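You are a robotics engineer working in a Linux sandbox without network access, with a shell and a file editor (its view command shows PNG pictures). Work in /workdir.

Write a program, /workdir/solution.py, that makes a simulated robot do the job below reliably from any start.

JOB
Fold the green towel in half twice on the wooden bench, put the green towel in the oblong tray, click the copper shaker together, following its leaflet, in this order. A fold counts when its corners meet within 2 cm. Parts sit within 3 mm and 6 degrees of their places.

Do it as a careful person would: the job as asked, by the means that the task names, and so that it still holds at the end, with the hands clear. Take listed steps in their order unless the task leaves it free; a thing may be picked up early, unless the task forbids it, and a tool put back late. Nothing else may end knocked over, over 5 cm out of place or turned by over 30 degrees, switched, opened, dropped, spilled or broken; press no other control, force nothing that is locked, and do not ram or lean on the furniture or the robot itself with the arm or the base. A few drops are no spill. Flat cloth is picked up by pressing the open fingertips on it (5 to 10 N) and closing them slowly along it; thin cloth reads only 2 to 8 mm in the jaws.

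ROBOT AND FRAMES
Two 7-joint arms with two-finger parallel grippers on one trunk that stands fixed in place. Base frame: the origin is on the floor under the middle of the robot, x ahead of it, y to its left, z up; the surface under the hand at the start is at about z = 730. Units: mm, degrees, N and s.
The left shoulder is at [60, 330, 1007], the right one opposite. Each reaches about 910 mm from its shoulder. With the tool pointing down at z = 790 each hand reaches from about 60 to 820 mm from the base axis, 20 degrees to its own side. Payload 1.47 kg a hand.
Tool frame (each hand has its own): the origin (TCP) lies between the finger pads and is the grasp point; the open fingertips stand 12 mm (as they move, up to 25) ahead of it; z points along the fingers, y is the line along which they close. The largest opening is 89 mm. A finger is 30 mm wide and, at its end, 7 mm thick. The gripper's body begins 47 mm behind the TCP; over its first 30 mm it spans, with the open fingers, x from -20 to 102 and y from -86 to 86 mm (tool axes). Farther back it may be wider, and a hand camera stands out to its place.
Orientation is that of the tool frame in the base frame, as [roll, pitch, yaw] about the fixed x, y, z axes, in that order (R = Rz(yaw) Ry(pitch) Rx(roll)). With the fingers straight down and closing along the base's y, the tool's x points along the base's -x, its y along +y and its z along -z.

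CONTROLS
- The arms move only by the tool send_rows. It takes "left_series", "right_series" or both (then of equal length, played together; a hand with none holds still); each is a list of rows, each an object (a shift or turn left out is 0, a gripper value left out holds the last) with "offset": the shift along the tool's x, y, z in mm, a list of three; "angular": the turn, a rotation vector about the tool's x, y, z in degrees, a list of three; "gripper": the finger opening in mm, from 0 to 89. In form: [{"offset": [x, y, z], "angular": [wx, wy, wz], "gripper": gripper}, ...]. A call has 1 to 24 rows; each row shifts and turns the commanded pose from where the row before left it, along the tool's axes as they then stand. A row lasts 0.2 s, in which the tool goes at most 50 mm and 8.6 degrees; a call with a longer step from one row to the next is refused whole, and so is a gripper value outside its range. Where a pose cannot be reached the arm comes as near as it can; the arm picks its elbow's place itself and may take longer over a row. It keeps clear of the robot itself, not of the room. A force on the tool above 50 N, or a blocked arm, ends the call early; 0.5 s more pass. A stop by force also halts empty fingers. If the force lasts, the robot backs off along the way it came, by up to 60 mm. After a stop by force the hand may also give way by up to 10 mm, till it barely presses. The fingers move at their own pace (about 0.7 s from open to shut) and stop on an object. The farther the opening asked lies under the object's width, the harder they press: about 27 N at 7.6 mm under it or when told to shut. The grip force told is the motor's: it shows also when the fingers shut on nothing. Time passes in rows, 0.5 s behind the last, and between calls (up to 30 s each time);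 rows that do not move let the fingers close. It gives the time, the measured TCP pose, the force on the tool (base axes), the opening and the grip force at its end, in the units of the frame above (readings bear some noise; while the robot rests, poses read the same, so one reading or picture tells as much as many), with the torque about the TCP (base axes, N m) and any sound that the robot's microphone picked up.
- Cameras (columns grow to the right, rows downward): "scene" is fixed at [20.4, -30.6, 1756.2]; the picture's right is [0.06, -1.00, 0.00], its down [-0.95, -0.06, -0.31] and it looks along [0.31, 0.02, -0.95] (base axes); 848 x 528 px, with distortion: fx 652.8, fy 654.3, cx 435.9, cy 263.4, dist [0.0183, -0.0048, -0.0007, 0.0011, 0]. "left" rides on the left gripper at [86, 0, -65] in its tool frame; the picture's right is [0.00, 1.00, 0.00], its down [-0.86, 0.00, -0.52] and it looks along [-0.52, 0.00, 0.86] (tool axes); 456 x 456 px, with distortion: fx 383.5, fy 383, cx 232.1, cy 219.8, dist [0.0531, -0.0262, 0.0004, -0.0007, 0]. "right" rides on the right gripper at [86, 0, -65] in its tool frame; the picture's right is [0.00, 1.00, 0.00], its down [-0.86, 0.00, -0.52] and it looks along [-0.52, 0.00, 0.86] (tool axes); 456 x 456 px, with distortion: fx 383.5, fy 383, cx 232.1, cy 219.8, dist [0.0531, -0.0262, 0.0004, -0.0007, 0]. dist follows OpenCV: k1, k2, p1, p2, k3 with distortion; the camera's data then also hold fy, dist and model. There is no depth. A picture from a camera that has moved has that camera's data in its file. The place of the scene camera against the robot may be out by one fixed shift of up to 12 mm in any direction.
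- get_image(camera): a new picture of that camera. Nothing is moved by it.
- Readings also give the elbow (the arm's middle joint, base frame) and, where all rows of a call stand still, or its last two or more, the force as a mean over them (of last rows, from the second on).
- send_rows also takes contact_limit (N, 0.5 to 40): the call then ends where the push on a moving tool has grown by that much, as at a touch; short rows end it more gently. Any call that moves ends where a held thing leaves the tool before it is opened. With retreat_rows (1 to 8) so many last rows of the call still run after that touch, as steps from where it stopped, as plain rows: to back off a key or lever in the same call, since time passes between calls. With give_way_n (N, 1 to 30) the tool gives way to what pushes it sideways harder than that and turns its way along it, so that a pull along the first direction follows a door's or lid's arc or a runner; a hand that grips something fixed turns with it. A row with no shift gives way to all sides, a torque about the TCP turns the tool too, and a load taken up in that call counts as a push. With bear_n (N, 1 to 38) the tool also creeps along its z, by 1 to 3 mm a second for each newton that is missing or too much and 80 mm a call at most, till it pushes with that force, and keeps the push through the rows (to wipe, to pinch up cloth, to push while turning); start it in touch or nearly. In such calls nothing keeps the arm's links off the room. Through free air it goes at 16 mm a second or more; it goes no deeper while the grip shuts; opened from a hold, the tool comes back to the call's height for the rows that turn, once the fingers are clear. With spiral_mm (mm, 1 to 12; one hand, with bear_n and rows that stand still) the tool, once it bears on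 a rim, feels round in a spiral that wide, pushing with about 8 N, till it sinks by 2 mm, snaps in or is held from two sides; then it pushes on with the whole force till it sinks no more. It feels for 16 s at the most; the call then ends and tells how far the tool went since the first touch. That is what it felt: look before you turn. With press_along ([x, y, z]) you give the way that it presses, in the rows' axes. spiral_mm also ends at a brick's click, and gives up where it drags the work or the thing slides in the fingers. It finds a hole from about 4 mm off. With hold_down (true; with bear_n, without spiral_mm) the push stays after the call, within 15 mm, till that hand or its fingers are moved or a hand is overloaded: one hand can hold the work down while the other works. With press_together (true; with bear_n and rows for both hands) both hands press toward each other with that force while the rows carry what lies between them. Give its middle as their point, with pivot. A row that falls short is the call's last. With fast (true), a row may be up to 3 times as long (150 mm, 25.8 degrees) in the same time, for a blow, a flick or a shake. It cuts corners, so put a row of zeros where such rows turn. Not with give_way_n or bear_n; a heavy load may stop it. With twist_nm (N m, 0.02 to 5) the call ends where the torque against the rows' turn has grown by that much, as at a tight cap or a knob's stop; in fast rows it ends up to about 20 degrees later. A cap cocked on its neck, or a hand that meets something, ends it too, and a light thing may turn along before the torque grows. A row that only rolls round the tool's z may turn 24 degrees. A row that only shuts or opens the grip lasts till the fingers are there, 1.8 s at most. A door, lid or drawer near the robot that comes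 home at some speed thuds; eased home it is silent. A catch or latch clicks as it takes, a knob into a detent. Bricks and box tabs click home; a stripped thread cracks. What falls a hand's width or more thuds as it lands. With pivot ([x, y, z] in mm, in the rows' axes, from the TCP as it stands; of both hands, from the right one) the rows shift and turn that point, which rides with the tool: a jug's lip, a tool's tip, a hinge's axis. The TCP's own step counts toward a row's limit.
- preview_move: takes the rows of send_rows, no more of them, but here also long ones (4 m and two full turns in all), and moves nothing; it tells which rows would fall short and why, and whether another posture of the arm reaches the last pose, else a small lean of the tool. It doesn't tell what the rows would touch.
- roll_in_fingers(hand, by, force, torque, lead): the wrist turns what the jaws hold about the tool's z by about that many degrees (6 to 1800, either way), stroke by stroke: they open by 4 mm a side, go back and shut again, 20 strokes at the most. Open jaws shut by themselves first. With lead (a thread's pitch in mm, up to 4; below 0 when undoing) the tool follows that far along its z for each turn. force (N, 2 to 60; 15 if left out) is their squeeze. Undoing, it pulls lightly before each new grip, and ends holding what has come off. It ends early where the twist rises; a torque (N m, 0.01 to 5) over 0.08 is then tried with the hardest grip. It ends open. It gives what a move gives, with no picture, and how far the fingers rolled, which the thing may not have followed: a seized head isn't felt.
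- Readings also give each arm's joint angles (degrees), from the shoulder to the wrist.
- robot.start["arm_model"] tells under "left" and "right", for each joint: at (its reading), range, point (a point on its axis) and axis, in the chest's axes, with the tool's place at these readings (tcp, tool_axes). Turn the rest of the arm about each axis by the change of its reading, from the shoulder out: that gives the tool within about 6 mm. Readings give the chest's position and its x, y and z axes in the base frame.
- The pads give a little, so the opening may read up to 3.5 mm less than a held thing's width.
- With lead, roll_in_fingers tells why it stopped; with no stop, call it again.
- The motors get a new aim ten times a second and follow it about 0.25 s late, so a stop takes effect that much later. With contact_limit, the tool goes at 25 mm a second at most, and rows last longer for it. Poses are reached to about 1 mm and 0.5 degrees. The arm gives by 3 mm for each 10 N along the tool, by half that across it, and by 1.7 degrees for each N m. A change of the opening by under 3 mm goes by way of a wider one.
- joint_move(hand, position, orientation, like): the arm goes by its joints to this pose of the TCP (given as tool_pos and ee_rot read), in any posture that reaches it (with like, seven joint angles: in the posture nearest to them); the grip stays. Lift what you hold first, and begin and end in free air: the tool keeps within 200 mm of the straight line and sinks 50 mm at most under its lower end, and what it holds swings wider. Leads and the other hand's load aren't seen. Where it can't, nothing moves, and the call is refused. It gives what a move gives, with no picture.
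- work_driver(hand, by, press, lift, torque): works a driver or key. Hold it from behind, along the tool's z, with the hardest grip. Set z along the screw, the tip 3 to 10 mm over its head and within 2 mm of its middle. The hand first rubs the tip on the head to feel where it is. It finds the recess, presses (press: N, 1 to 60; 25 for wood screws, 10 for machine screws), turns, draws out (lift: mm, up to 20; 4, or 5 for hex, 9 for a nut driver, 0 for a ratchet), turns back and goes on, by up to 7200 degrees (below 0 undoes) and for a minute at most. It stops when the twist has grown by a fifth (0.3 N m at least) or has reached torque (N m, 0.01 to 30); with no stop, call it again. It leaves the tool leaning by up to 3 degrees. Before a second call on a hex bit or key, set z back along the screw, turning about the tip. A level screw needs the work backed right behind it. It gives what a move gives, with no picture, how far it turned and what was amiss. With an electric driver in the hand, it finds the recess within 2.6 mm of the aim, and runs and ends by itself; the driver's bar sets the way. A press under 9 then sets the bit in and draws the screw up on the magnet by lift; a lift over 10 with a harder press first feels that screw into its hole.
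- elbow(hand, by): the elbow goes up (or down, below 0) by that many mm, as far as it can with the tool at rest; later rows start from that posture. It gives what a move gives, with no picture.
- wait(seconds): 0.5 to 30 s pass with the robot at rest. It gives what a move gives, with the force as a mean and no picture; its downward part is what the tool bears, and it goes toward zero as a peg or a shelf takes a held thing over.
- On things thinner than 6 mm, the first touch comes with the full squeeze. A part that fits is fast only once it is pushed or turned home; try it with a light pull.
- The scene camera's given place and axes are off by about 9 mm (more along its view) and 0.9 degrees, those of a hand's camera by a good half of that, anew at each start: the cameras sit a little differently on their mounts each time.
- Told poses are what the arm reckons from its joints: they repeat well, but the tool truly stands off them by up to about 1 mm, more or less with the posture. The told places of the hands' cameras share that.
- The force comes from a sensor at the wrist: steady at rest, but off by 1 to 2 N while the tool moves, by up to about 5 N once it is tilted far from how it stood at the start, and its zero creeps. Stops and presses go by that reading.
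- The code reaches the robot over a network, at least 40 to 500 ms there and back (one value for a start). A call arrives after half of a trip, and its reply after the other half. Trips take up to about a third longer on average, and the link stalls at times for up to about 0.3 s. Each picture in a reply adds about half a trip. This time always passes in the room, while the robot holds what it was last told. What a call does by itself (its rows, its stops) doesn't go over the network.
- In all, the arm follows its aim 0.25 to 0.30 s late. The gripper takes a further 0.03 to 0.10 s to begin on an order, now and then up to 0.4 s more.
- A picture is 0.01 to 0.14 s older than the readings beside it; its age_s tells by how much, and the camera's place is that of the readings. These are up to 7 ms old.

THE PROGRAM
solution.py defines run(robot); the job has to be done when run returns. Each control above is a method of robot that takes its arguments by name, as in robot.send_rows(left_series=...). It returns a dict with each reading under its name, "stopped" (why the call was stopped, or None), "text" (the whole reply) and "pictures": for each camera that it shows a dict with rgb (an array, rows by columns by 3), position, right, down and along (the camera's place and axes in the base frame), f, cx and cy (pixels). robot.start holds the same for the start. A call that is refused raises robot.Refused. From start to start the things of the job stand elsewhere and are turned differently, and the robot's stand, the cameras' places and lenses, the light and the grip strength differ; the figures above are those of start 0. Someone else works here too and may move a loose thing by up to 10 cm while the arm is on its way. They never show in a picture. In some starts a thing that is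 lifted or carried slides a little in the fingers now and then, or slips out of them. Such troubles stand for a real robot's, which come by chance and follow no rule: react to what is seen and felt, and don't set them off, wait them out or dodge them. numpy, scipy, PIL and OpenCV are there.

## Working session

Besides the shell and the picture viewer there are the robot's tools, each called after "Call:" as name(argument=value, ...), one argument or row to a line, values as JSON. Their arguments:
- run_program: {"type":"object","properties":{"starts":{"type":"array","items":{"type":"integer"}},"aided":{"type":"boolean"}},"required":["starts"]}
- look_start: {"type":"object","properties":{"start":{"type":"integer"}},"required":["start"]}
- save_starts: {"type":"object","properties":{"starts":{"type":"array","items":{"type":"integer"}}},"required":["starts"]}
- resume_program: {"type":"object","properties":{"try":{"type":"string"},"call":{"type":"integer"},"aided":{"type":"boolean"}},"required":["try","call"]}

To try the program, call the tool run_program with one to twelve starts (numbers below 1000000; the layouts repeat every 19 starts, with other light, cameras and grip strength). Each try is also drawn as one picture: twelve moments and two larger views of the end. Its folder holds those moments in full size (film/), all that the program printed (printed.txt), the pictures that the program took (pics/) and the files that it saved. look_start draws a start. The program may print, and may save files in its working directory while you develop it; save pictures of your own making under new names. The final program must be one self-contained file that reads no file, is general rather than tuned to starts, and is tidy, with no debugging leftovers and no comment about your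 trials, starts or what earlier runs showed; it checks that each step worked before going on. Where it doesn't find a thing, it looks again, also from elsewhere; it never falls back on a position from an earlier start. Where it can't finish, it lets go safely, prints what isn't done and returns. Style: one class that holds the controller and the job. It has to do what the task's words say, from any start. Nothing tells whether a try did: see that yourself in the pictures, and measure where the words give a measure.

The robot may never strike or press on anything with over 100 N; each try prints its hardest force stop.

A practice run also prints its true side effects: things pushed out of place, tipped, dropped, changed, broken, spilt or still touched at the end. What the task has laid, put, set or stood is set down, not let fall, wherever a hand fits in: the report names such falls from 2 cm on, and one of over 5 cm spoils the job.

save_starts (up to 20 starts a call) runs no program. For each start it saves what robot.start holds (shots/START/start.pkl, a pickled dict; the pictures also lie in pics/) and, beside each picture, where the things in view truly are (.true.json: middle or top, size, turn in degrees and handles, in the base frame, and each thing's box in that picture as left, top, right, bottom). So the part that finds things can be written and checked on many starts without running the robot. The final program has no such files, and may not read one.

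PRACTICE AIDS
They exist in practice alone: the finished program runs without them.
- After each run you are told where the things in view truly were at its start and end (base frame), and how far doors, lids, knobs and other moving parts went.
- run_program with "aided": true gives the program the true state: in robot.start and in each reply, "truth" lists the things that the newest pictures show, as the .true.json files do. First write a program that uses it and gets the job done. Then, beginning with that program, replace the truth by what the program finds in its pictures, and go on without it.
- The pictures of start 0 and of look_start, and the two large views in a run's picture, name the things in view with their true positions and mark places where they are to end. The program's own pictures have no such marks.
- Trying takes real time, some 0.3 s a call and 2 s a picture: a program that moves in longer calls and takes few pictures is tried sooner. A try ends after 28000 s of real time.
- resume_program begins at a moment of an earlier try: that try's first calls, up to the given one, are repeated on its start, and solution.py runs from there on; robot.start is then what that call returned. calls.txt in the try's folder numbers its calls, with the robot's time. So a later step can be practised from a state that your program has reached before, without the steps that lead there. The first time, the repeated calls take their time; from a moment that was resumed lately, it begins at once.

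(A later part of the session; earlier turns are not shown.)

```bash
cd /workdir/dev; cat d_towel.py
```

```text
    # ------------------------------------------------------------ finding the towel and the tray

    def find_towel(self):
        """The towel's rough middle, from the scene camera or else from a hand's."""
        towel = see_towel(self.look("scene"), (550, 0), span=1400, scale=3.0)
        for hand in HANDS:
            if towel is None:
                spot = self.shoulder[hand] + [450.0, -SIDE[hand] * 130.0]
                towel = see_towel(make_view(self.view_from_above(hand, spot, 490)), spot, span=900, scale=2.0)
                self.park(hand)
        if towel is None:
            raise RuntimeError("the towel is not seen")
        return towel.middle

    def calibrate(self, hand, middle):
        """Find how the hand camera sits on its mount, from three views of the flat towel."""
        out = self.azimuth(hand, middle)
        for turn in (110, 90, 125):
            pictures = [self.view_from_above(hand, middle, 360, out + way * turn, 20.0) for way in (-1, 1)]
            mount = fit_mount([self.view_from_above(hand, middle - [60.0, 0.0], 490, 0.0, 5.0)] + pictures, middle)
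            if mount is not None:
                self.mount[hand] = mount
                return
        raise RuntimeError(f"the {hand} camera's views of the towel do not agree")

    def survey_towel(self, hand, middle, layers):
        """Measure the whole towel from above."""
        height = 340.0 if layers == 4 else 490.0
        for _ in range(3):
            view = make_view(self.view_from_above(hand, middle - [0.08 * height, 0.0], height), self.mount[hand])
            towel = see_towel(view, middle, BENCH_Z + layers * LAYER)
            if towel and towel.whole:
                return towel
            middle, height = towel.middle if towel else self.find_towel(), min(height + 80, 520.0)
        raise RuntimeError("the towel is not seen whole")

    def find_tray(self, around):
        for shift in ((-30, 0), (60, 120), (60, -120), (-100, 250)):
            spot = np.asarray(around) + shift
            tray = see_tray(make_view(self.view_from_above("left", spot, 450), self.mount["left"]), spot)
            if tray:
                self.note_tray(tray)
                return tray
        raise RuntimeError("the tray is not seen")

    def sight_corner(self, camera, guess, way):
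        """The towel's corner that points along `way`, as that camera now sees it close to `guess`."""
        towel = see_towel(self.look(camera), guess, span=200)
        close = towel.outline[np.linalg.norm(towel.outline - guess, axis=1) < 50] if towel else []
        return close[np.argmax(close @ way)] if len(close) else guess

    # ------------------------------------------------------------ handling cloth

    def touch(self, poses, opening, force, floor=BENCH_Z):
        """Lower the fingertips onto the cloth at these poses and bear on it."""
        low = floor + tips(opening) + 9
        ready = self.move({hand: [(pose(p, low + above, p[3], p[4:]), opening) for above in (50, 12, 0)]
                           for hand, p in poses.items()}, step=35)
        return ready and self.move({hand: [(self.where(hand), opening)] * 9 for hand in poses}, bear_n=force)

    def pinch(self, edges, depth, force, tilt, floor=BENCH_Z):
        """Gather `depth` of cloth from an edge into the jaws: one finger pins it, the other sweeps it in.

        `edges` gives for each hand the point on the edge, the way out from the towel and the heading.
        """
        opening = depth + 6.0
        back = depth - opening / 2 - tips(opening) * np.sin(np.radians(tilt))
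        poses = {hand: pose(point - outward * back, 0, heading, lean(bearing(-outward), tilt))
                 for hand, (point, outward, heading) in edges.items()}
        if not self.touch(poses, opening, force, floor):
            return False
        widths = np.append(np.linspace(opening, 0, int(opening / 5) + 3)[1:], [0, 0])
        self.move({hand: [(shifted(self.where(hand), edges[hand][1] * (w - opening) / 2,
                                   0.8 * (tips(max(w, 19)) - tips(opening))), w)
                          for w in widths] for hand in edges}, bear_n=force)
        self.note(f"pinched w{[self.width(hand) for hand in edges]}")
        return all(self.width(hand) > 1.0 for hand in edges)

    def peel(self, starts, ends, height, low, parts):
        """Peel the held edge back and carry it along these parts of an arch that ends `low` above the bench."""
        return self.move({hand: [(pose(start[:2] + (ends[hand] - start[:2]) * part,
                                       BENCH_Z + 6 + tips(0) + height * np.sin(np.pi * part) + (low - 6) * part,
                                       start[3]), 0.0) for part in parts] for hand, start in starts.items()}, step=25)

    def lay(self, ends, onward, low):
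        """Lower the held edge to `low` at `ends` and let go, the trailing finger standing still."""
        down = {hand: pose(end, low + tips(0), self.where(hand)[3]) for hand, end in ends.items()}
        self.move({hand: [(p, 0.0)] for hand, p in down.items()}, step=8)
        self.note("down")
        self.move({hand: [(shifted(p, onward * opening / 2, up), opening)
                          for opening, up in ((11, 0), (22, 0), (33, 0), (44, 0), (44, 15), (44, 60))]
                   for hand, p in down.items()}, step=15)
        self.note("opened")

    def spread(self, strokes, length, floor=BENCH_Z):
        """Smooth `length` of cloth out: one finger pins it, the other strokes lightly away from that one.

        `strokes` gives for each hand the stroke's end, its way and the heading.
        """
        tilt, force = 3.0, 6.0
        poses = {hand: pose(end - onward * length, 0, heading, lean(bearing(onward), tilt))
                 for hand, (end, onward, heading) in strokes.items()}
        if self.touch(poses, 4.0, force, floor):
            widths = np.append(np.linspace(4, length, int(length / 5))[1:], [length] * 2)
            self.move({hand: [(shifted(self.where(hand), strokes[hand][1] * (w - 4) / 2,
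                                       tips(w) - tips(4) + np.radians(tilt) * (w - 4) / 2), w)
                              for w in widths] for hand in strokes}, bear_n=force)
        self.rise(strokes, 80)

    def slide(self, starts, shift, turn=0.0):
        """Press the spread fingers on the towel at these poses, slide it by `shift` and then turn it."""
        self.rise(starts, 140)
        if (all([self.swing(hand, pose(p, BENCH_Z + 180, p[3])) for hand, p in starts.items()])
                and self.touch(starts, 70.0, 5.0, BENCH_Z + 5)):
            for turned in sorted({0.0, turn}, key=abs):
                self.move({hand: [(pose(p[:2] + shift, self.where(hand)[2], p[3] + turned), None)]
                           for hand, p in starts.items()}, step=10, turn=7.6, bear_n=5)
        self.rise(starts)
        self.note(f"slid {np.round(shift)}")

    def shift_towel(self, towel, shift):
        """Slide the wide towel with both hands, which bear on it close to its near corners."""
        self.slide({hand: pose(corner(towel, -1, side) + 70 * (towel.ahead - side * towel.left), 0,
                               bearing(-side * towel.left)) for hand, side in (("right", -1), ("left", 1))}, shift)

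    # ------------------------------------------------------------ the towel's steps

    def draw_near(self, towel, tray, bench_edge):
        """Slide the flat towel, if need be, so that its far edge is in reach and it is clear of leaflet and tray."""
        too_far = max(distance(corner(towel, 1, side) - 55 * side * towel.left, self.shoulder[hand]) - REACH
                      for hand, side in SIDE.items())
        too_close = 50 - cKDTree(towel.outline).query(self.leaflet)[0].min(initial=1000.0)
        pull = max(min(max(too_far, too_close), towel.outline[:, 0].min() - bench_edge - 15), 0.0)
        shift = -pull * towel.ahead - max(16 - off_tray(tray, towel.outline).min(), 0.0) * tray.left
        DBG("pull", too_far, too_close, shift)
        if np.linalg.norm(shift) < 9:
            return towel
        self.shift_towel(towel, shift)
        self.park("left")
        return self.survey_towel("right", towel.middle + shift, 1)

    def first_fold(self, towel):
        """Bring the far edge onto the near one with both hands; gives the folded towel."""
        depth = 38.0
        for inset, thinnest, thickest in ((55, 2.0, 6.0), (48, 2.0, 6.0), (62, 1.0, 9.0)):
            edges = {hand: (edge_point(towel, corner(towel, 1, side) - side * inset * towel.left, towel.ahead),
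                            towel.ahead, bearing(-side * towel.left)) for hand, side in (("right", -1), ("left", 1))}
            for hand, (point, _, heading) in edges.items():
                self.swing(hand, pose(point - 70 * towel.ahead, BENCH_Z + 250, heading))
            if self.pinch(edges, depth, 7.0, 0.0) and all(thinnest < self.width(hand) < thickest for hand in HANDS):
                break
            self.lay({hand: self.where(hand) for hand in HANDS}, towel.ahead, BENCH_Z + 8)
            self.rise(HANDS)
            self.park("left")
            towel = self.survey_towel("right", towel.middle, 1)
        else:
            raise RuntimeError("the towel's far edge does not come into the jaws")

        # The upper layer is laid a little long on the left, where the drag into the tray will shorten it.
        near = {hand: corner(towel, -1, side) for hand, side in SIDE.items()}
        holds = {hand: (3 - side * inset) * towel.left
                 + ((corner(towel, 1, side) - edges[hand][0]) @ towel.ahead + depth - 5.5 - 3 * side) * towel.ahead
                 for hand, side in SIDE.items()}
        self.peel({hand: self.where(hand) for hand in HANDS},
                  {hand: near[hand] + holds[hand] + 10 * towel.ahead for hand in HANDS}, 60, 50, ARCH)
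        self.note("over")
        near = {hand: self.sight_corner(hand, near[hand], side * towel.left - towel.ahead)
                for hand, side in SIDE.items()}
        self.lay({hand: near[hand] + holds[hand] for hand in HANDS}, -towel.ahead, BENCH_Z + 8)
        self.spread({hand: (near[hand] - 40 * side * towel.left + 2 * towel.ahead, -towel.ahead, edges[hand][2])
                     for hand, side in SIDE.items()}, 80)
        self.note("FOLD1")
        self.rise(HANDS)
        self.park("right")
        strip = self.survey_towel("left", towel.middle - towel.sides[0] / 4 * towel.ahead, 2)
        DBG("sides", towel.sides, strip.sides)
        if np.abs(strip.sides - towel.sides * [0.5, 0.5, 1.0]).max() > FOLD_SLACK:
            raise RuntimeError("the corners of the first fold do not meet")
        return strip

    def make_room(self, towel, tray, bench_edge):
        """Slide the once folded towel, if need be, so that it is on the bench with room for a hand at both ends."""
        hold = pose(corner(towel, -1, -1) + 66 * towel.ahead + 17 * towel.left, BENCH_Z + tips(46), bearing(towel.ahead))
        points, outline = self.obstacles(PARTS[0]), cKDTree(towel.outline)

        def merit(shift):
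            gaps = [10, room(shifted(hold, shift), 48, points)]
            gaps += [outline.query(self.places[part.name] - shift)[0] - part.size / 2 + 4
                     for part in PARTS if part.name in self.places]
            from_tray = off_tray(tray, towel.outline + shift).min()
            from_edge = towel.outline[:, 0].min() + shift[0] - bench_edge
            return 3 * min(gaps) + min(4 * from_tray, from_tray, 16) + min(from_edge, 3) - np.linalg.norm(shift) / 5

        best = max((np.array([x, y], float) for x in range(0, 91, 10) for y in range(-30, 51, 5)), key=merit)
        DBG("room", best, merit(best), merit(np.zeros(2)))
        if merit(best) < merit(np.zeros(2)) + 4:
            return towel
        self.park("left")
        self.shift_towel(towel, best)
        self.park("right")
        return self.survey_towel("left", towel.middle + best, 2)

    def second_fold(self, towel):
        """Bring the right end onto the left one; gives the folded towel."""
        hand = min(HANDS, key=lambda h: distance(corner(towel, -1, -SIDE[h]), self.shoulder[h]))
        if hand == "right":
            self.park("left")
            towel = self.survey_towel(hand, towel.middle, 2)
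        wanted = towel.sides * [1.0, 1.0, 0.5]
        for depth, lane, tilt, thickest in self.V.get("T2", ()) + ((40, 66, 0.5, 9.3), (44, 72, 0.5, 9.3), (40, 60, 0.5, 14), (47, 66, 2.0, 14)):
            right, heading = -towel.left, bearing(towel.ahead)
            near, free = corner(towel, -1, 1), corner(towel, -1, -1)
            point = edge_point(towel, free + lane * towel.ahead, right)
            hold = lane * towel.ahead + ((free - point) @ right + depth - 3) * right
            self.swing(hand, pose(point - 20 * right, BENCH_Z + 200, heading))
            held = self.pinch({hand: (point, right, heading)}, depth, 8.0, tilt) and self.width(hand) < thickest
            arch = ({hand: self.where(hand)}, {hand: near + hold + 20 * right}, 95, 40)
            if held:
                tip = self.sight_corner("scene", free, right - towel.ahead)
                self.peel(*arch, ARCH[:4])
                rest = see_towel(self.look("scene"), tip, span=200)
                DBG("rest", 999 if rest is None else np.linalg.norm(rest.outline - tip, axis=1).min(), tip - free, self.width(hand))
                self.note("lifted")
                if rest is None or np.linalg.norm(rest.outline - tip, axis=1).min() > 25:
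                    break
            self.lay(arch[0], right, BENCH_Z + 10)
            towel = self.survey_towel(hand, towel.middle, 2)
        else:
            raise RuntimeError("the two layers of the towel's end do not come into the jaws")

        self.peel(*arch, ARCH[4:])
        self.lay({hand: near + hold}, towel.left, BENCH_Z + 14)
        for along in (lane, 25, 125):
            self.spread({hand: (near + along * towel.ahead + 6 * right, towel.left, heading)}, 84, BENCH_Z + 5)
        self.note("FOLD2")
        self.park("right")
        folded = self.survey_towel("left", towel.middle + wanted[2] / 2 * towel.left, 4)
        DBG("sides", wanted, folded.sides)
        if np.abs(folded.sides - wanted).max() > FOLD_SLACK:
            raise RuntimeError("the corners of the second fold do not meet")
        return folded

    def lay_in_tray(self, towel, tray):
        """Turn the towel's long fold toward the tray and draw it in over the rim by that fold."""
        tray = self.find_tray(tray.middle)
        place = tray.middle - 290 * tray.left
        turn = 90 + bearing(tray.ahead) - bearing(towel.ahead)
        out = self.azimuth("left", (place + towel.middle) / 2)
        self.slide({"left": pose(towel.middle, 0, out - turn / 2)}, place - towel.middle, turn)
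        towel = self.survey_towel("left", place, 4)
        if towel.sides[0] < towel.sides[2]:
            raise RuntimeError("the towel has not turned to fit the tray")
        for depth, lane, thickest in self.V.get("T3", ()) + ((52, 0, 9.0), (60, 10, 9.0), (66, -10, 9.0), (58, 0, 14), (66, 5, 14)):
            point = edge_point(towel, towel.middle + lane * towel.ahead, towel.left)
            width = (point - edge_point(towel, point, -towel.left)) @ towel.left
            floor = TRAY_FLOOR_Z if off_tray(tray, point) < 0 else BENCH_Z
            self.swing("left", pose(point - 40 * towel.left, BENCH_Z + 170, bearing(towel.ahead)))
            held = self.pinch({"left": (point, towel.left, bearing(towel.ahead))}, depth, 10.0, 2.0, floor)
            lifted = pose(self.where("left"), BENCH_Z + 50 + tips(0), bearing(tray.ahead))
            end = lifted[:2]
            held = held and self.width("left") < thickest and self.move({"left": [(lifted, 0.0)]}, step=10)
            self.note(f"lifted w{self.width('left')}")
            if held and self.width("left") > 3.8:
                end, floor = tray.middle + lane * tray.ahead + (width / 2 - depth + 13) * tray.left, TRAY_FLOOR_Z
                self.move({"left": [(pose(end - 30 * tray.left, lifted[2], lifted[3]), 0.0)]}, step=10)
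            self.lay({"left": end}, tray.left, floor + 9)
            self.note("TRAY")
            towel = self.survey_towel("left", end - 30 * tray.left, 4)
            tray = self.find_tray(tray.middle)
            DBG("inside", off_tray(tray, towel.outline).max(), towel.sides, towel.share)
            if off_tray(tray, towel.outline).max() < 2:
                break
        else:
            raise RuntimeError("the towel does not lie inside the tray")
```

```bash
cd /workdir/dev; cat e_shaker.py
```

```text
    # ------------------------------------------------------------ finding the shaker's parts

    def find_parts(self, top, around):
        """Look for the shaker, built up to `top`, and the parts to come; gives the next one's tilt and bearing."""
        wanted = PARTS[PARTS.index(top):]
        self.places, best, lie = {}, 0.5, (0, 0.0)
        for shift in ((0, 0), (0, 250), (0, -250), (-100, 100)):
            spot = np.asarray(around) + shift
            out = self.azimuth("right", spot)
            views = [make_view(self.view_from_above("right", spot, height, out + turn, slant), self.mount["right"])
                     for height, turn, slant in ((400, -110, 27.0), (480, 0, 0.0), (400, 110, 27.0))]
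            if not len(self.leaflet):
                self.leaflet = see_leaflet(views[1], spot)
            self.places = {**see_parts(views, wanted[:1] + wanted[2:], top, spot, 330, 0.5), **self.places}
            for part in wanted[1:2]:
                score, tilt, toward, *place = see_lie(views, part, spot, 330)
                if score > best:
                    best, lie, self.places[part.name] = score, (tilt, toward), np.array(place)
                self.pt(f"found {best:.2f} {lie} {len(self.places)}", part)
            if top.name in self.places and (best > 0.72 or top == PARTS[-1]):
                break
        return lie

    def overhead(self, part, stacked, heading):
        """The pose that has the right hand's camera straight above the part."""
        p = pose((0, 0), 0, heading, lean(heading, 14.0))
        camera = at_height(self.places[part.name], BENCH_Z + max(outline_rings(part, stacked)[-1, 1] + 190, 255))
        p[:3] = camera - axes(p) @ CAMERA_PLACE
        return p

    def sight(self, part, stacked, heading):
        """Take the part's exact place from overhead; gives that view, or None if the part is no longer there."""
        self.rise(["right"], CLEAR)
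        self.swing("right", self.overhead(part, stacked, heading))
        view = self.look("right")
        found = see_parts([view], [part], part if stacked else None, self.places[part.name], 15, 0.6)
        place, share = fit_lip(view, part, (found or self.places)[part.name], part.seat * stacked)
        if share < (0.45 if found else 0.6):
            self.pt(f"unseen share {share:.2f}", part)
            return None
        self.places[part.name] = place
        self.pt(f"sight share {share:.2f}", part)
        return view

    def is_between_fingers(self, part):
        return bool(see_parts([self.look("right")], [part], None, self.where("right")[:2], 6, 0.35))

    def is_over_shaker(self):
        """Whether the boot's black wall shows where it must if the shaker stands under the right hand."""
        view, here = self.look("right"), self.where("right")
        wall = here[:2] + PARTS[0].size / 2 * direction(here[3] + np.arange(-60, 61, 10)).T
        return sample(view, at_height(wall, BENCH_Z + 12)[None], colour_maps(view)["black"]).mean() > 0.45

    def obstacles(self, top, held=None):
        """Points on the leaflet, on the shaker as built up to `top`, and on the loose parts but the held one."""
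        points = [at_height(self.leaflet[::4] + [0.35 * up, 0.0], BENCH_Z + up) for up in range(0, 241, 40)]
        for part in PARTS:
            if part.name in self.places and part != held:
                height = outline_rings(part, part == top)[-1, 1]
                points += [at_height(self.places[part.name] + part.size / 2 * circle(16), BENCH_Z + up)
                           for up in np.linspace(0, height, 5)]
        return np.concatenate(points)

    # ------------------------------------------------------------ handling the shaker's parts

    def holds(self, part, slack=5.0):
        return abs(self.width("right") - part.size) < slack and self.state["right_grasp_force"] > 5

    def settle(self, p):
        """Bring the right hand to the pose, and once or twice more if it stops beside it."""
        for _ in range(3):
            if not self.move({"right": [(p, None)]}, step=20):
                return False
            if distance(self.where("right"), p) < 0.6:
                break
        return True

    def lower(self, p, step=2.0, force=4.0):
        """Take the right hand gently toward the pose; True if it meets something on the way."""
        before = self.state["right_force"][2]
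        free = self.move({"right": [(p, None)]}, step=step, contact_limit=force)
        return not free or self.state["right_force"][2] - before > 2.5

    def pick(self, part, grasp, upright):
        """Come down to the pose and grip the part; False if it is not in the hand then."""
        self.move({"right": [(pose(grasp, BENCH_Z + CLEAR, grasp[3], grasp[4:]), part.size + 18)]})
        if self.lower(shifted(grasp, z=15), 20) or self.lower(grasp, 5) or not self.settle(grasp):
            return False
        if upright and not self.is_between_fingers(part):
            return False
        self.move({"right": [(self.where("right"), part.size + gap) for gap in (4, -20, -20)]})
        self.pt(f"gripped w{self.width('right')}", part)
        return self.holds(part, 5.0 if upright else 13.0)

    def let_go(self, part):
        """Open the right hand a little wider than the part and take it straight up."""
        self.grip(["right"], part.size + 18)
        self.rise(["right"], CLEAR)

    def choose_grasp(self, part, top, failed):
        """The upright grasp with most room at the part and at the shaker, and that room."""
        here, there, points = self.places[part.name], self.places[top.name], self.obstacles(top, part)
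        out, z = self.azimuth("right", (here + there) / 2), BENCH_Z + part.hold + tips(part.size)

        def merit(heading):
            gaps = (room(pose(here, z, heading), part.size + 18, points),
                    room(pose(there, z + part.seat, heading), part.size + 18, self.obstacles(top, top)))
            wrist = min(distance(place - 100 * direction(heading), self.shoulder["right"]) for place in (here, there))
            tried = sum(abs(wrap(heading - other, 180)) < 30 for other in failed)
            return 4 * min(*gaps, 8) + 2 * min(*gaps, 30) + min(wrist, 220) / 2 - 20 * tried - abs(heading - out) / 15

        for heading in sorted(out + np.arange(-140, 141, 10), key=merit, reverse=True) + [out]:
            if all(self.posture("right", self.overhead(thing, thing == top, heading))[1] < 2 for thing in (part, top)):
                break
        return pose(here, z, heading), room(pose(here, z, heading), part.size + 18, points)

    def stand_aside(self, part, top, tilt, toward, clearing):
        """Set a fallen or hemmed-in part down in the clear, turned as far toward upright as the hand can.

        The hand takes it with the camera dipped and sets it down with the camera raised.
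        """
        here, points = self.places[part.name], self.obstacles(top, part)
        out, opening = self.azimuth("right", here), part.size + 18
        headings = toward + np.array([0, -20, 20, 180, 160, 200]) if tilt % 180 else out + np.arange(-150, 151, 15)
        plans = []
        for heading in headings:
            askew = abs(wrap(heading - toward)) if tilt % 180 else 0.0
            for dip in (0, 14, 21, 28):
                turn = min(tilt, dip + RAISE) if askew < 90 and dip + RAISE >= min(tilt, 100) else 0
                grasp = waist_grasp(part, tilt, here, heading, -dip)
                gap = room(grasp, opening, points)
                cost = dip / 4 + abs(wrap(askew, 180)) / 2 + abs(wrap(heading - out)) / 30
                if abs(wrap(heading - out)) < 165:
                    plans.append((5 * min(gap, 5) + min(gap, 20) + turn / 3 - cost, grasp, dip, turn, askew > 90))
        plans.sort(key=lambda plan: -plan[0])
        _, grasp, dip, turn, backward = next((p for p in plans if self.posture("right", p[1])[1] < 2), plans[0])
        rests = [waist_grasp(part, tilt - turn, spot, self.azimuth("right", spot) + 100 * backward, turn - dip)
                 for spot in clearing + [(x, y) for y in (-100, -50, 0, 50) for x in (-40, 20)]]
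        rest = max(rests, key=lambda p: min(room(p, opening, points), 40) + min(distance(p, self.shoulder["right"]), 540) / 5)
        DBG("aside", tilt, toward, grasp[3], dip, turn, room(grasp, opening, points), rest[:3])

        self.rise(["right"])
        self.swing("right", pose(grasp, BENCH_Z + 220, grasp[3], grasp[4:]))
        level = grasp[2] + max(outline_rings(top, True)[-1, 1] + 15, 55)
        way = [shifted(grasp, z=8), pose(grasp, level, grasp[3]), pose(rest, level, rest[3]), shifted(rest, z=40)]
        if self.pick(part, grasp, False):
            self.move({"right": [(p, None) for p in way]}, step=20)
            self.pt("turned", part)
            if self.holds(part, 13.0):
                self.lower(shifted(self.where("right"), z=rest[2] - 15 - self.where("right")[2]), 3.0, 3.0)
                self.pt(f"set {self.where('right')[2] - rest[2]:.1f}", part)
        self.let_go(part)
        self.pt("left", part)

    def insert(self, part, top, grasp):
        """Carry the held part over the shaker and lower it into its seat; False if it has not gone in."""
        rim = pose(self.places[top.name] + self.bias(part), grasp[2] + outline_rings(top, True)[-1, 1], grasp[3])
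        lifted, high = shifted(grasp, z=55), max(rim[2] + 16, grasp[2] + 55)
        beside = shifted(lifted, unit((rim - grasp)[:2]) * max(distance(grasp, rim) - 90, 0))
        if min(room(p, part.size, self.obstacles(top, part)) for p in np.linspace(lifted, beside, 8)) < 15:
            beside = lifted
        way = [shifted(grasp, z=8), lifted, beside, pose(beside, high, rim[3]), pose(rim, high, rim[3])]
        way = self.drop(part, way)
        if not (self.move({"right": [(p, None) for p in way]}, step=20) and self.holds(part)):
            return False
        if high > rim[2] + 20 and self.lower(shifted(rim, z=16), 10):
            return False
        if not (self.settle(shifted(rim, z=12)) and self.is_over_shaker()):
            return False
        snaps = self.snaps
        if not (self.lower(shifted(rim, z=-20)) and self.holds(part)):
            return False
        self.pt(f"touch {self.where('right')[2] - rim[2]:.1f}", part, top)
        seated = max(self.where("right")[2], rim[2]) - 4.5
        if self.where("right")[2] > seated and self.snaps == snaps:
            self.move({"right": [(self.where("right"), None)] * 6}, bear_n=9, spiral_mm=4)
            self.pt(f"spiral {self.where('right')[2] - rim[2]:.1f}", part, top)
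        return self.snaps > snaps or self.where("right")[2] <= seated and self.holds(part)

    def put_back(self, part, grasp):
        """Set the part down where it came from, if the hand still holds it, and take the hand away."""
        here = self.where("right")
        if self.holds(part, 13.0) and here[2] > grasp[2] + 2:
            self.move({"right": [(pose(p, max(here[2] + 25, grasp[2] + 60), here[3]), None) for p in (here, grasp)]},
                      step=20)
            if self.holds(part, 13.0) and not self.lower(shifted(grasp, z=20), 10):
                self.lower(shifted(grasp, z=-4))
        self.let_go(part)

    def press_home(self, part, heading, snaps):
        """Press on the part till it snaps, if it is one that does; True if its top then stands where it should."""
        level = BENCH_Z + outline_rings(part, True)[-1, 1] + tips(10)
        p = pose(self.places[part.name], level, heading)
        self.grip(["right"], 10)
        self.move({"right": [(pose(p, BENCH_Z + CLEAR, heading), None)]})
        if self.settle(shifted(p, z=16)) and self.is_over_shaker() and self.lower(shifted(p, z=-6)):
            for force in (18, 28, 36) if part.snaps else (6,):
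                self.move({"right": [(self.where("right"), None)] * 10}, bear_n=force)
                if self.snaps > snaps:
                    break
        miss = self.where("right")[2] - level
        self.rise(["right"], CLEAR)
        self.pt(f"pressed {miss:.1f} snaps {self.snaps - snaps}", part)
        return abs(miss) < 3 and (self.snaps > snaps or not part.snaps)

    # ------------------------------------------------------------ the shaker's steps

    def bring_part(self, part, top, around, clearing):
        """Get the part into its seat on the shaker that is built up to `top`; gives the hand's heading there."""
        failed, stand, lie = [], None, (0, 0.0)
        for attempt in range(12):
            stand = self.places.get(top.name, stand)
            if attempt or not {part.name, top.name} <= set(self.places):
                lie = self.find_parts(top, around)
            if failed and not lie[0] and distance(self.places.get(part.name, stand), stand) < 6:
                # It has slipped from the fingers and is not on the bench: it may have fallen into its seat.
                self.places[part.name] = self.places.get(top.name, stand)
                if self.sight(part, True, failed[-1]):
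                    return failed[-1]
                del self.places[part.name]
            if not {part.name, top.name} <= set(self.places):
                raise RuntimeError(f"the {top.name} and the {part.name} are not both seen")
            grasp, gap = self.choose_grasp(part, top, failed)
            DBG("grasp", part.name, grasp[3], gap)
            if not lie[0] and gap > 2:
                view = self.sight(top, True, grasp[3]) and self.sight(part, False, grasp[3])
                if view and part.marked not in (None, is_marked(view, part, self.places[part.name])):
                    lie = (180, 0.0)
                else:
                    grasp[:2] = self.places[part.name]
                    if view and self.pick(part, grasp, True) and self.insert(part, top, grasp):
                        self.places[part.name] = self.where("right")[:2]
                        self.let_go(part)
                        return grasp[3]
                    self.put_back(part, grasp)
                    failed.append(grasp[3])
                    continue
            self.stand_aside(part, top, *lie, clearing)
        raise RuntimeError(f"the {part.name} does not go into its place")

    def build_shaker(self, around, clearing):
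        self.park("left")
        self.places = {}
        for top, part in zip(PARTS, PARTS[1:]):
            snaps = self.snaps
            heading = self.bring_part(part, top, around, clearing)
            self.places.pop(top.name, None)
            for attempt in range(3):
                if attempt and not self.sight(part, True, heading):
                    self.find_parts(part, around)
                if top == PARTS[0] or part.name in self.places and self.press_home(part, heading, snaps):
                    break
            else:
                raise RuntimeError(f"the {part.name} does not sit home")
```

```bash
cd /workdir/dev; cat b_vision.py b2_parts.py
```

```text
# ---------------------------------------------------------------- cameras

def make_view(picture, mount=np.zeros(6)):
    """A picture with its camera model; `mount` corrects the camera's place and turn."""
    told = Rotation.from_matrix(np.array([picture[k] for k in ("right", "down", "along")], float).T)
    return SimpleNamespace(
        rgb=np.ascontiguousarray(picture["rgb"]),
        matrix=np.array([[picture["f"], 0, picture["cx"]],
                         [0, picture.get("fy", picture["f"]), picture["cy"]], [0, 0, 1.0]]),
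        dist=np.array(picture.get("dist", np.zeros(5)), float),
        position=np.array(picture["position"], float) + told.apply(mount[:3]),
        frame=(told * Rotation.from_rotvec(mount[3:], degrees=True)).as_matrix())


def at_height(xy, z):
    xy = np.asarray(xy, float)
    return np.concatenate([xy, np.full(xy.shape[:-1] + (1,), float(z))], -1)


def project(view, points):
    local = (points - view.position) @ view.frame
    depth = np.maximum(local[..., 2], 1.0)
    x, y = np.clip(local[..., 0] / depth, -1.3, 1.3), np.clip(local[..., 1] / depth, -1.3, 1.3)
    k1, k2, p1, p2, k3 = view.dist
    r2 = x * x + y * y
    gain = 1 + r2 * (k1 + r2 * (k2 + r2 * k3))
    u = x * gain + 2 * p1 * x * y + p2 * (r2 + 2 * x * x)
    v = y * gain + 2 * p2 * x * y + p1 * (r2 + 2 * y * y)
    return np.stack([u, v], -1) * np.diag(view.matrix)[:2] + view.matrix[:2, 2]


def in_view(view, pixels):
    return ((pixels > 4) & (pixels < np.array(view.rgb.shape[1::-1]) - 5)).all(-1)


def on_plane(view, pixels, z):
    flat = cv2.undistortPoints(np.asarray(pixels, float).reshape(-1, 1, 2), view.matrix, view.dist)[:, 0]
    rays = at_height(flat, 1.0) @ view.frame.T
    return view.position[:2] + rays[:, :2] * ((z - view.position[2]) / rays[:, 2])[:, None]


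def sample(view, points, image=None):
    pixels = project(view, points).astype(np.float32)
    return cv2.remap(view.rgb if image is None else image, pixels, None, cv2.INTER_LINEAR)


def plan_grid(origin, size, z, scale=1.0):
    """The points of a plan view at height z: x along the columns, y along the rows."""
    x, y = np.meshgrid(origin[0] + np.arange(0, size[0], scale), origin[1] + np.arange(0, size[1], scale))
    return at_height(np.dstack([x, y]), z)


def disc(radius):
    return cv2.getStructuringElement(cv2.MORPH_ELLIPSE, (2 * radius + 1, 2 * radius + 1))


def chroma(rgb, blur=1.0):
    """Log ratios of red to green and of green to blue, and the log brightness."""
    log = np.log(cv2.GaussianBlur(rgb.astype(np.float32), (0, 0), blur) + 6.0)
    return log[..., 0] - log[..., 1], log[..., 1] - log[..., 2], log.mean(-1)


def largest_blob(mask):
    outlines = cv2.findContours(mask.astype(np.uint8), cv2.RETR_EXTERNAL, cv2.CHAIN_APPROX_NONE)[0]
    blob = np.zeros(mask.shape, np.uint8)
    if outlines:
        cv2.drawContours(blob, [max(outlines, key=cv2.contourArea)], -1, 1, -1)
    return blob


def peak(three):
    """Where the parabola through three samples has its top, from the middle one."""
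    a, b, c = three
    return float(0.5 * (a - c) / min(a - 2 * b + c, -1e-9))


def rough_mount(pictures, middle):
    """The mount correction under which the towel's outline is the same in all pictures."""
    outlines = []
    for view in map(make_view, pictures):
        towel = see_towel(view, middle)
        if towel is None:
            return np.zeros(6)
        pixels = project(view, at_height(towel.outline, CLOTH_Z))
        outlines.append(pixels[in_view(view, pixels)])

    def strays(m):
        lines = [on_plane(make_view(picture, m), pixels, CLOTH_Z) for picture, pixels in zip(pictures, outlines)]
        return np.append(cKDTree(lines[0]).query(np.concatenate(lines[1:])[::8])[0], 2 * m / MOUNT_SPREAD)

    return least_squares(strays, np.zeros(6), loss="cauchy", f_scale=3.0, x_scale=MOUNT_SPREAD, max_nfev=40).x


def fit_mount(pictures, middle):
    """The mount correction under which the towel's checks fall on the same places in all pictures."""
    origin, size, half = np.asarray(middle) - 300.0, 600, 16
    grid = plan_grid(origin, (size, size), CLOTH_Z)
    mount = rough_mount(pictures, middle)
    for search in (12, 5):
        views = [make_view(picture, mount) for picture in pictures]
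        plans = [sample(view, grid) for view in views]
        insides = [cv2.erode(towel_mask(plan), disc(half + 3)) for plan in plans]
        greys = [cv2.GaussianBlur(plan[..., 0].astype(np.float32), (0, 0), 1.0) for plan in plans]
        marks = cv2.goodFeaturesToTrack(greys[0], 80, 0.1, 25, mask=insides[0], blockSize=15)
        if marks is None:
            return None
        pairs, wide = [], half + search
        for k in range(1, len(views)):
            found = []
            for u, v in marks[:, 0].astype(int):
                if not insides[k][v, u] or min(u, v) < wide or max(u, v) >= size - wide:
                    continue
                score = cv2.matchTemplate(greys[k][v - wide:v + wide + 1, u - wide:u + wide + 1],
                                          greys[0][v - half:v + half + 1, u - half:u + half + 1],
                                          cv2.TM_CCOEFF_NORMED)
                _, best, _, (i, j) = cv2.minMaxLoc(score)
                if best > 0.8 and 0 < min(i, j) and max(i, j) < 2 * search:
                    found.append([[u, v], [u + i - search + peak(score[j, i - 1:i + 2]),
                                           v + j - search + peak(score[j - 1:j + 2, i])]])
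            if len(found) < 6:
                return None
            points = at_height(origin + np.array(found), CLOTH_Z)
            pairs.append((pictures[k], project(views[0], points[:, 0]), project(views[k], points[:, 1])))

        def misfit(m):
            first = make_view(pictures[0], m)
            gaps = [on_plane(first, a, CLOTH_Z) - on_plane(make_view(picture, m), b, CLOTH_Z)
                    for picture, a, b in pairs]
            return np.append(np.concatenate(gaps), m / MOUNT_SPREAD)

        mount = least_squares(misfit, mount, loss="soft_l1").x
    return mount if np.median(np.abs(misfit(mount))) < 1.0 else None


# ---------------------------------------------------------------- seeing the towel and the tray

def towel_mask(plan, scale=1.0):
    red, yellow, light = chroma(plan, 0.8)
    green = cv2.morphologyEx(((red < -0.2) & (yellow > 0.08)).astype(np.uint8), cv2.MORPH_OPEN, disc(1))
    reach = max(2, round(7 / scale))
    body = largest_blob(cv2.morphologyEx(green, cv2.MORPH_CLOSE, disc(reach)))
    near = cv2.dilate(body, disc(reach))
    around = (cv2.dilate(near, disc(2 * reach)) > near) & (yellow > 0.15)
    if not around.any():
        return body
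    wood, cloth = np.median(red[around]), np.median(red[(green & body) > 0])
    dyed = (red < (wood + cloth) / 2 + 0.05) & (yellow > 0.05)
    stripe = (red < wood - 0.13) & (yellow > 0.05) & (light > np.median(light[body > 0]))
    mask = cv2.morphologyEx(((dyed | stripe) & (near > 0)).astype(np.uint8) | body, cv2.MORPH_CLOSE, disc(2))
    return largest_blob(cv2.morphologyEx(mask, cv2.MORPH_OPEN, disc(2)))


def see_towel(view, middle, z=CLOTH_Z, span=640, scale=1.0):
    """The towel's outline and axes around `middle`, or None. `sides`: the lengths of the left, right and near side."""
    origin = np.asarray(middle[:2], float) - span / 2
    mask = towel_mask(sample(view, plan_grid(origin, (span, span), z, scale)), scale)
    if mask.sum() * scale ** 2 < 2500:
        return None
    outline = cv2.findContours(mask, cv2.RETR_EXTERNAL, cv2.CHAIN_APPROX_NONE)[0][0][:, 0] * scale + origin
    centre, _, turn = cv2.minAreaRect(outline.astype(np.float32))
    towel = SimpleNamespace(
        view=view, outline=outline, middle=np.array(centre), ahead=direction(wrap(turn, 90)),
        share=mask.sum() * scale ** 2 / TOWEL_SIZE.prod(),
        whole=bool(in_view(view, project(view, at_height(outline, z))).all()))
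    towel.left = across(towel.ahead)
    towel.left = unit(sum(side * corner(towel, end, side) for end in (1, -1) for side in (1, -1)))
    towel.ahead = -across(towel.left)
    towel.sides = np.array([distance(corner(towel, 1, side), corner(towel, -1, side)) for side in (1, -1)]
                           + [distance(corner(towel, -1, 1), corner(towel, -1, -1))])
    return towel


def corner(towel, end, side):
    """The far (end 1) or near (-1), left (side 1) or right (-1) corner of the outline."""
    return towel.outline[np.argmax(towel.outline @ (end * towel.ahead + side * towel.left))]


def edge_point(towel, point, outward):
    """`point` moved along `outward` onto the towel's edge, as wide as a finger sees it; None if there is none."""
    along, aside = (towel.outline - point) @ outward, (towel.outline - point) @ across(outward)
    lanes = [along[np.abs(aside - lane) < 1.5] for lane in range(-15, 16, 3)]
    reaches = [lane.max() for lane in lanes if len(lane)]
    return point + outward * np.percentile(reaches, 75) if reaches else None



# ---------------------------------------------------------------- seeing the shaker's parts

def ramp(value, low, high):
    return np.clip((value - low) / (high - low), 0.0, 1.0).astype(np.float32)


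def colour_maps(view):
    """How much each pixel looks like each material, judged against the wood in the same picture."""
    red, yellow, light = chroma(view.rgb, 0.8)
    wood = (red > 0.03) & (red < 0.35) & (yellow > 0.18) & (yellow < 0.55) & (light > 3.9)
    if wood.mean() < 0.01:
        wood[:] = True
    red, yellow, light = (channel - np.median(channel[wood]) for channel in (red, yellow, light))
    grey = ramp(red + yellow, -0.13, -0.28) * ramp(red, -0.38, -0.3)
    return {"copper": ramp(red, 0.08, 0.25),
            "black": ramp(light, -0.55, -0.85) * ramp(red, 0.2, 0.05) * ramp(red, -0.55, -0.4),
            "dyed": ramp(red, -0.3, -0.38),
            "pale": grey * ramp(light, -0.95, -0.7)}


def silhouette(view, rings, places, count=32):
    """Points on the outline of a thing at each of `places`, and the ways out from it, on the bench's plane.

    Each ring is level and has a radius, a height and perhaps an x and y shift from the thing's place.
    """
    normals = circle(count)
    radius, height, shifts = rings[:, 0], rings[:, 1], rings[:, 2:] if rings.shape[1] > 2 else 0.0
    zoom = (view.position[2] - BENCH_Z) / (view.position[2] - BENCH_Z - height)
    centres = view.position[:2] + (places[:, None] + shifts - view.position[:2]) * zoom[:, None]
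    outermost = np.argmax(centres @ normals.T + (radius * zoom)[:, None], axis=1)
    rim = np.take_along_axis(centres, outermost[..., None], 1) + (radius * zoom)[outermost][..., None] * normals
    return rim, normals


def likeness(view, colour, rings, places):
    """For each place, how well the outline of these rings parts the given colour from others, from 0 to 1."""
    rim, normals = silhouette(view, rings, places)
    inner, close, outer = (sample(view, at_height(rim + way * normals, BENCH_Z), colour) for way in (-3.5, -1.0, 2.5))
    core = sample(view, at_height((rim + rim.mean(1, keepdims=True)) / 2, BENCH_Z), colour)
    return np.maximum(np.maximum(inner, close) - outer, 0).mean(1) * (0.8 + 0.2 * core.mean(1))


def fit_lip(view, part, place, foot):
    """`place` moved so that the part's lip falls on its edge in the picture, and the share of it that does."""
    image = cv2.GaussianBlur(view.rgb.astype(np.float32) @ np.float32(part.mix), (0, 0), 0.7)
    rings, ways = np.add(part.lip, (0, foot)), np.arange(-4.0, 4.1, 0.25)
    for _ in range(3):
        rim, normals = silhouette(view, rings, place[None], 72)
        moved = silhouette(view, rings, place + np.eye(2), 72)[0]
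        slopes = np.column_stack([*((moved - rim) * normals).sum(-1), np.ones(72)])
        profiles = sample(view, at_height(rim[0][:, None] + ways[:, None] * normals[:, None], BENCH_Z), image)
        rises = np.maximum(np.gradient(profiles, axis=1), 1e-3)
        weights = (rises / rises.max(1, keepdims=True)) ** 6
        edges = weights @ ways / weights.sum(1)
        trust = ramp(rises.max(1), 0.0, np.median(rises.max(1)) / 2)
        fit = least_squares(lambda x: trust * (slopes @ x - edges), np.zeros(3), loss="cauchy", f_scale=0.4)
        place = place + fit.x[:2]
    return place, np.mean(trust * (np.abs(slopes @ fit.x - edges) < 0.8))


def outline_rings(part, stacked):
    """The rings of the part on the bench, or of all that has its colour once it tops the shaker."""
    if not stacked:
        return np.array(part.rings, float)
    below = PARTS[:PARTS.index(part) + 1]
    return np.concatenate([np.add(other.rings, (0, other.seat)) for other in below if other.colour == part.colour])


def see_parts(views, parts, top, around, span, least):
    """The places of those `parts` that stand upright within `span` of `around`; `top` tops the shaker."""
    colours = [colour_maps(view) for view in views]
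    grid = plan_grid(np.asarray(around) - span, (2 * span, 2 * span), BENCH_Z, min(3.0, span / 12))
    found = {}
    for part in parts:
        rings = outline_rings(part, part == top)
        middles = grid + [0.0, 0.0, rings[-len(part.rings):, 1].mean()]
        likely = sum(sample(view, middles, cv2.blur(colour[part.colour], (61, 61)))
                     for view, colour in zip(views, colours)) > 0.05
        for place in found.values():
            likely &= np.linalg.norm(grid[..., :2] - place, axis=2) > 25 + part.rings[0][0]
        places = grid[likely][:30000, :2]
        if len(places):
            scores = [likeness(view, colour[part.colour], rings, places) for view, colour in zip(views, colours)]
            scores = np.sort(scores, axis=0)[-2:].mean(0)
            DBG(part.name, places[np.argmax(scores)], scores.max())
            if scores.max() > least:
                found[part.name] = places[np.argmax(scores)]
    return found


def fallen_rings(part, tilt, toward):
    """The part as rings of no radius when its top is tipped by `tilt` toward a bearing; the last is its waist."""
    waist = min(part.hold + 4, part.rings[-1][1] / 2)
    points = [at_height(radius * circle(18), height - waist) for radius, height in part.rings] + [np.zeros((1, 3))]
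    x, y, z = Rotation.from_euler("yz", [tilt, toward], degrees=True).apply(np.concatenate(points)).T
    return np.column_stack([0 * z, z - z.min(), x, y])


def waist_grasp(part, tilt, place, heading, pitch):
    """The pose, pitched toward its heading, whose fingertips hold the tipped part by its waist, clear of the bench."""
    lowest = 8 * direction(pitch)[0] + 15 * abs(direction(pitch)[1]) + 2
    p = pose(place, BENCH_Z + max(fallen_rings(part, tilt, 0.0)[-1, 1], lowest), heading, lean(heading, pitch))
    p[:3] -= axes(p)[:, 2] * (tips(part.size) - 8)
    return p


def see_lie(views, part, around, span):
    """How the part most likely lies within `span` of `around`: (likeness, tilt, bearing of its top, x, y)."""
    colours = [colour_maps(view)[part.colour] for view in views]

    def best(places, tilts, bearings):
        choices = []
        for tilt in tilts:
            for toward in bearings if tilt % 180 else [0.0]:
                scores = [likeness(view, colour, fallen_rings(part, tilt, toward), places)
                          for view, colour in zip(views, colours)]
                scores = np.average(np.sort(scores, axis=0), axis=0, weights=[1, 3, 3])
                choices.append((scores.max(), tilt, toward, *places[np.argmax(scores)]))
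        DBG("lie", part.name, *[f"{t}:{max(c[0] for c in choices if c[1] == t):.2f}" for t in tilts])
        return max(choices)

    grid = plan_grid(np.asarray(around) - span, (2 * span, 2 * span), BENCH_Z + part.rings[-1][1] / 3, 3.0)
    filled = cv2.blur(sum(sample(view, grid, colour) for view, colour in zip(views, colours)), (7, 7)) > 1.4
    DBG("filled", filled.sum())
    if not filled.any():
        return 0.0, 0, 0.0, *around
    _, tilt, toward, *place = best(grid[filled][:30000, :2], (0,) + part.rests, np.arange(0.0, 360.0, 15.0))
    places = plan_grid(np.subtract(place, 4), (9, 9), 0.0)[..., :2].reshape(-1, 2)
    return best(places, [tilt], toward + np.arange(-12.0, 13.0, 3.0))


def is_marked(view, part, place):
    """Whether the part's upper face, seen from overhead, has narrow dark marks: holes, or the gap inside a rim."""
    grid = plan_grid(place - 40.0, (80, 80), BENCH_Z + part.rings[-1][1], 0.5)
    light = chroma(sample(view, grid))[2]
    face = np.linalg.norm(grid[..., :2] - place, axis=2) < 15.0
    dark = cv2.morphologyEx(light, cv2.MORPH_BLACKHAT, disc(6))[face]
    DBG("marks", part.name, np.percentile(dark, [80, 90, 95]))
    return bool(np.percentile(dark, 90) > 0.15)


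def see_leaflet(view, around):
    """Points of the bench that the leaflet stands on or hides, beyond `around`."""
    grid = plan_grid(np.asarray(around) - [0.0, 350.0], (400, 700), BENCH_Z, 2.0)
    colours = colour_maps(view)
    paper = (sample(view, grid, colours["pale"] - cv2.dilate(colours["dyed"], disc(5))) > 0.3).astype(np.uint8)
    outlines = cv2.findContours(cv2.morphologyEx(paper, cv2.MORPH_OPEN, disc(1)), cv2.RETR_EXTERNAL,
                                cv2.CHAIN_APPROX_NONE)[0]
    sheets = [line[:, 0] for line in outlines if cv2.contourArea(line) > 1500]
    return np.concatenate([np.zeros((0, 2))] + [grid[line[:, 1], line[:, 0], :2] for line in sheets])


def see_tray(view, around):
    """The tray's middle and axes, found by its dark rim, or None; `left` runs across it."""
    origin, scale, half = np.asarray(around) - 400.0, 2.0, 88
    colours = colour_maps(view)
    dark = sample(view, plan_grid(origin, (800, 800), TRAY_RIM_Z, scale), colours["black"] - 0.5)
    best = (0.0, 0.0, (0, 0))
    for turn in np.arange(-90.0, 90.0, 1.5):
        beyond = off_tray(SimpleNamespace(middle=np.zeros(2), ahead=direction(turn)),
                          plan_grid((-half * scale,) * 2, (2 * half * scale,) * 2, 0.0, scale)[..., :2])
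        template = np.float32(-beyond * np.exp(-(beyond / 3.5) ** 2))
        _, score, _, place = cv2.minMaxLoc(cv2.matchTemplate(dark, template / template.clip(0).sum(), cv2.TM_CCORR))
        best = max(best, (score, turn, place))
    score, turn, place = best
    DBG("tray", score)
    if score < 0.4:
        return None
    return SimpleNamespace(middle=origin + np.add(place, half) * scale, ahead=direction(turn), left=direction(turn + 90))


def off_tray(tray, points):
    """How far these points lie outside the tray's rim; below 0 inside it."""
    offsets = (points - tray.middle) @ np.column_stack([tray.ahead, across(tray.ahead)])
    over = np.abs(offsets) - TRAY_SIZE / 2 + TRAY_CORNER
    return np.linalg.norm(over.clip(0), axis=-1) + over.max(-1).clip(None, 0) - TRAY_CORNER


def see_bench_edge(towel):
    """The x at which the bench ends between the towel and the robot."""
    near = towel.outline[:, 0].min() - 5
    strip = sample(towel.view, plan_grid((near - 120, towel.middle[1] - 120), (120, 240), BENCH_Z))
    profile = np.log(np.median(strip, axis=0)[::-1] + 6.0)
    return near + 5 - np.argmax(np.append(np.abs(profile - profile[0]).max(1) > 0.25, True))
```

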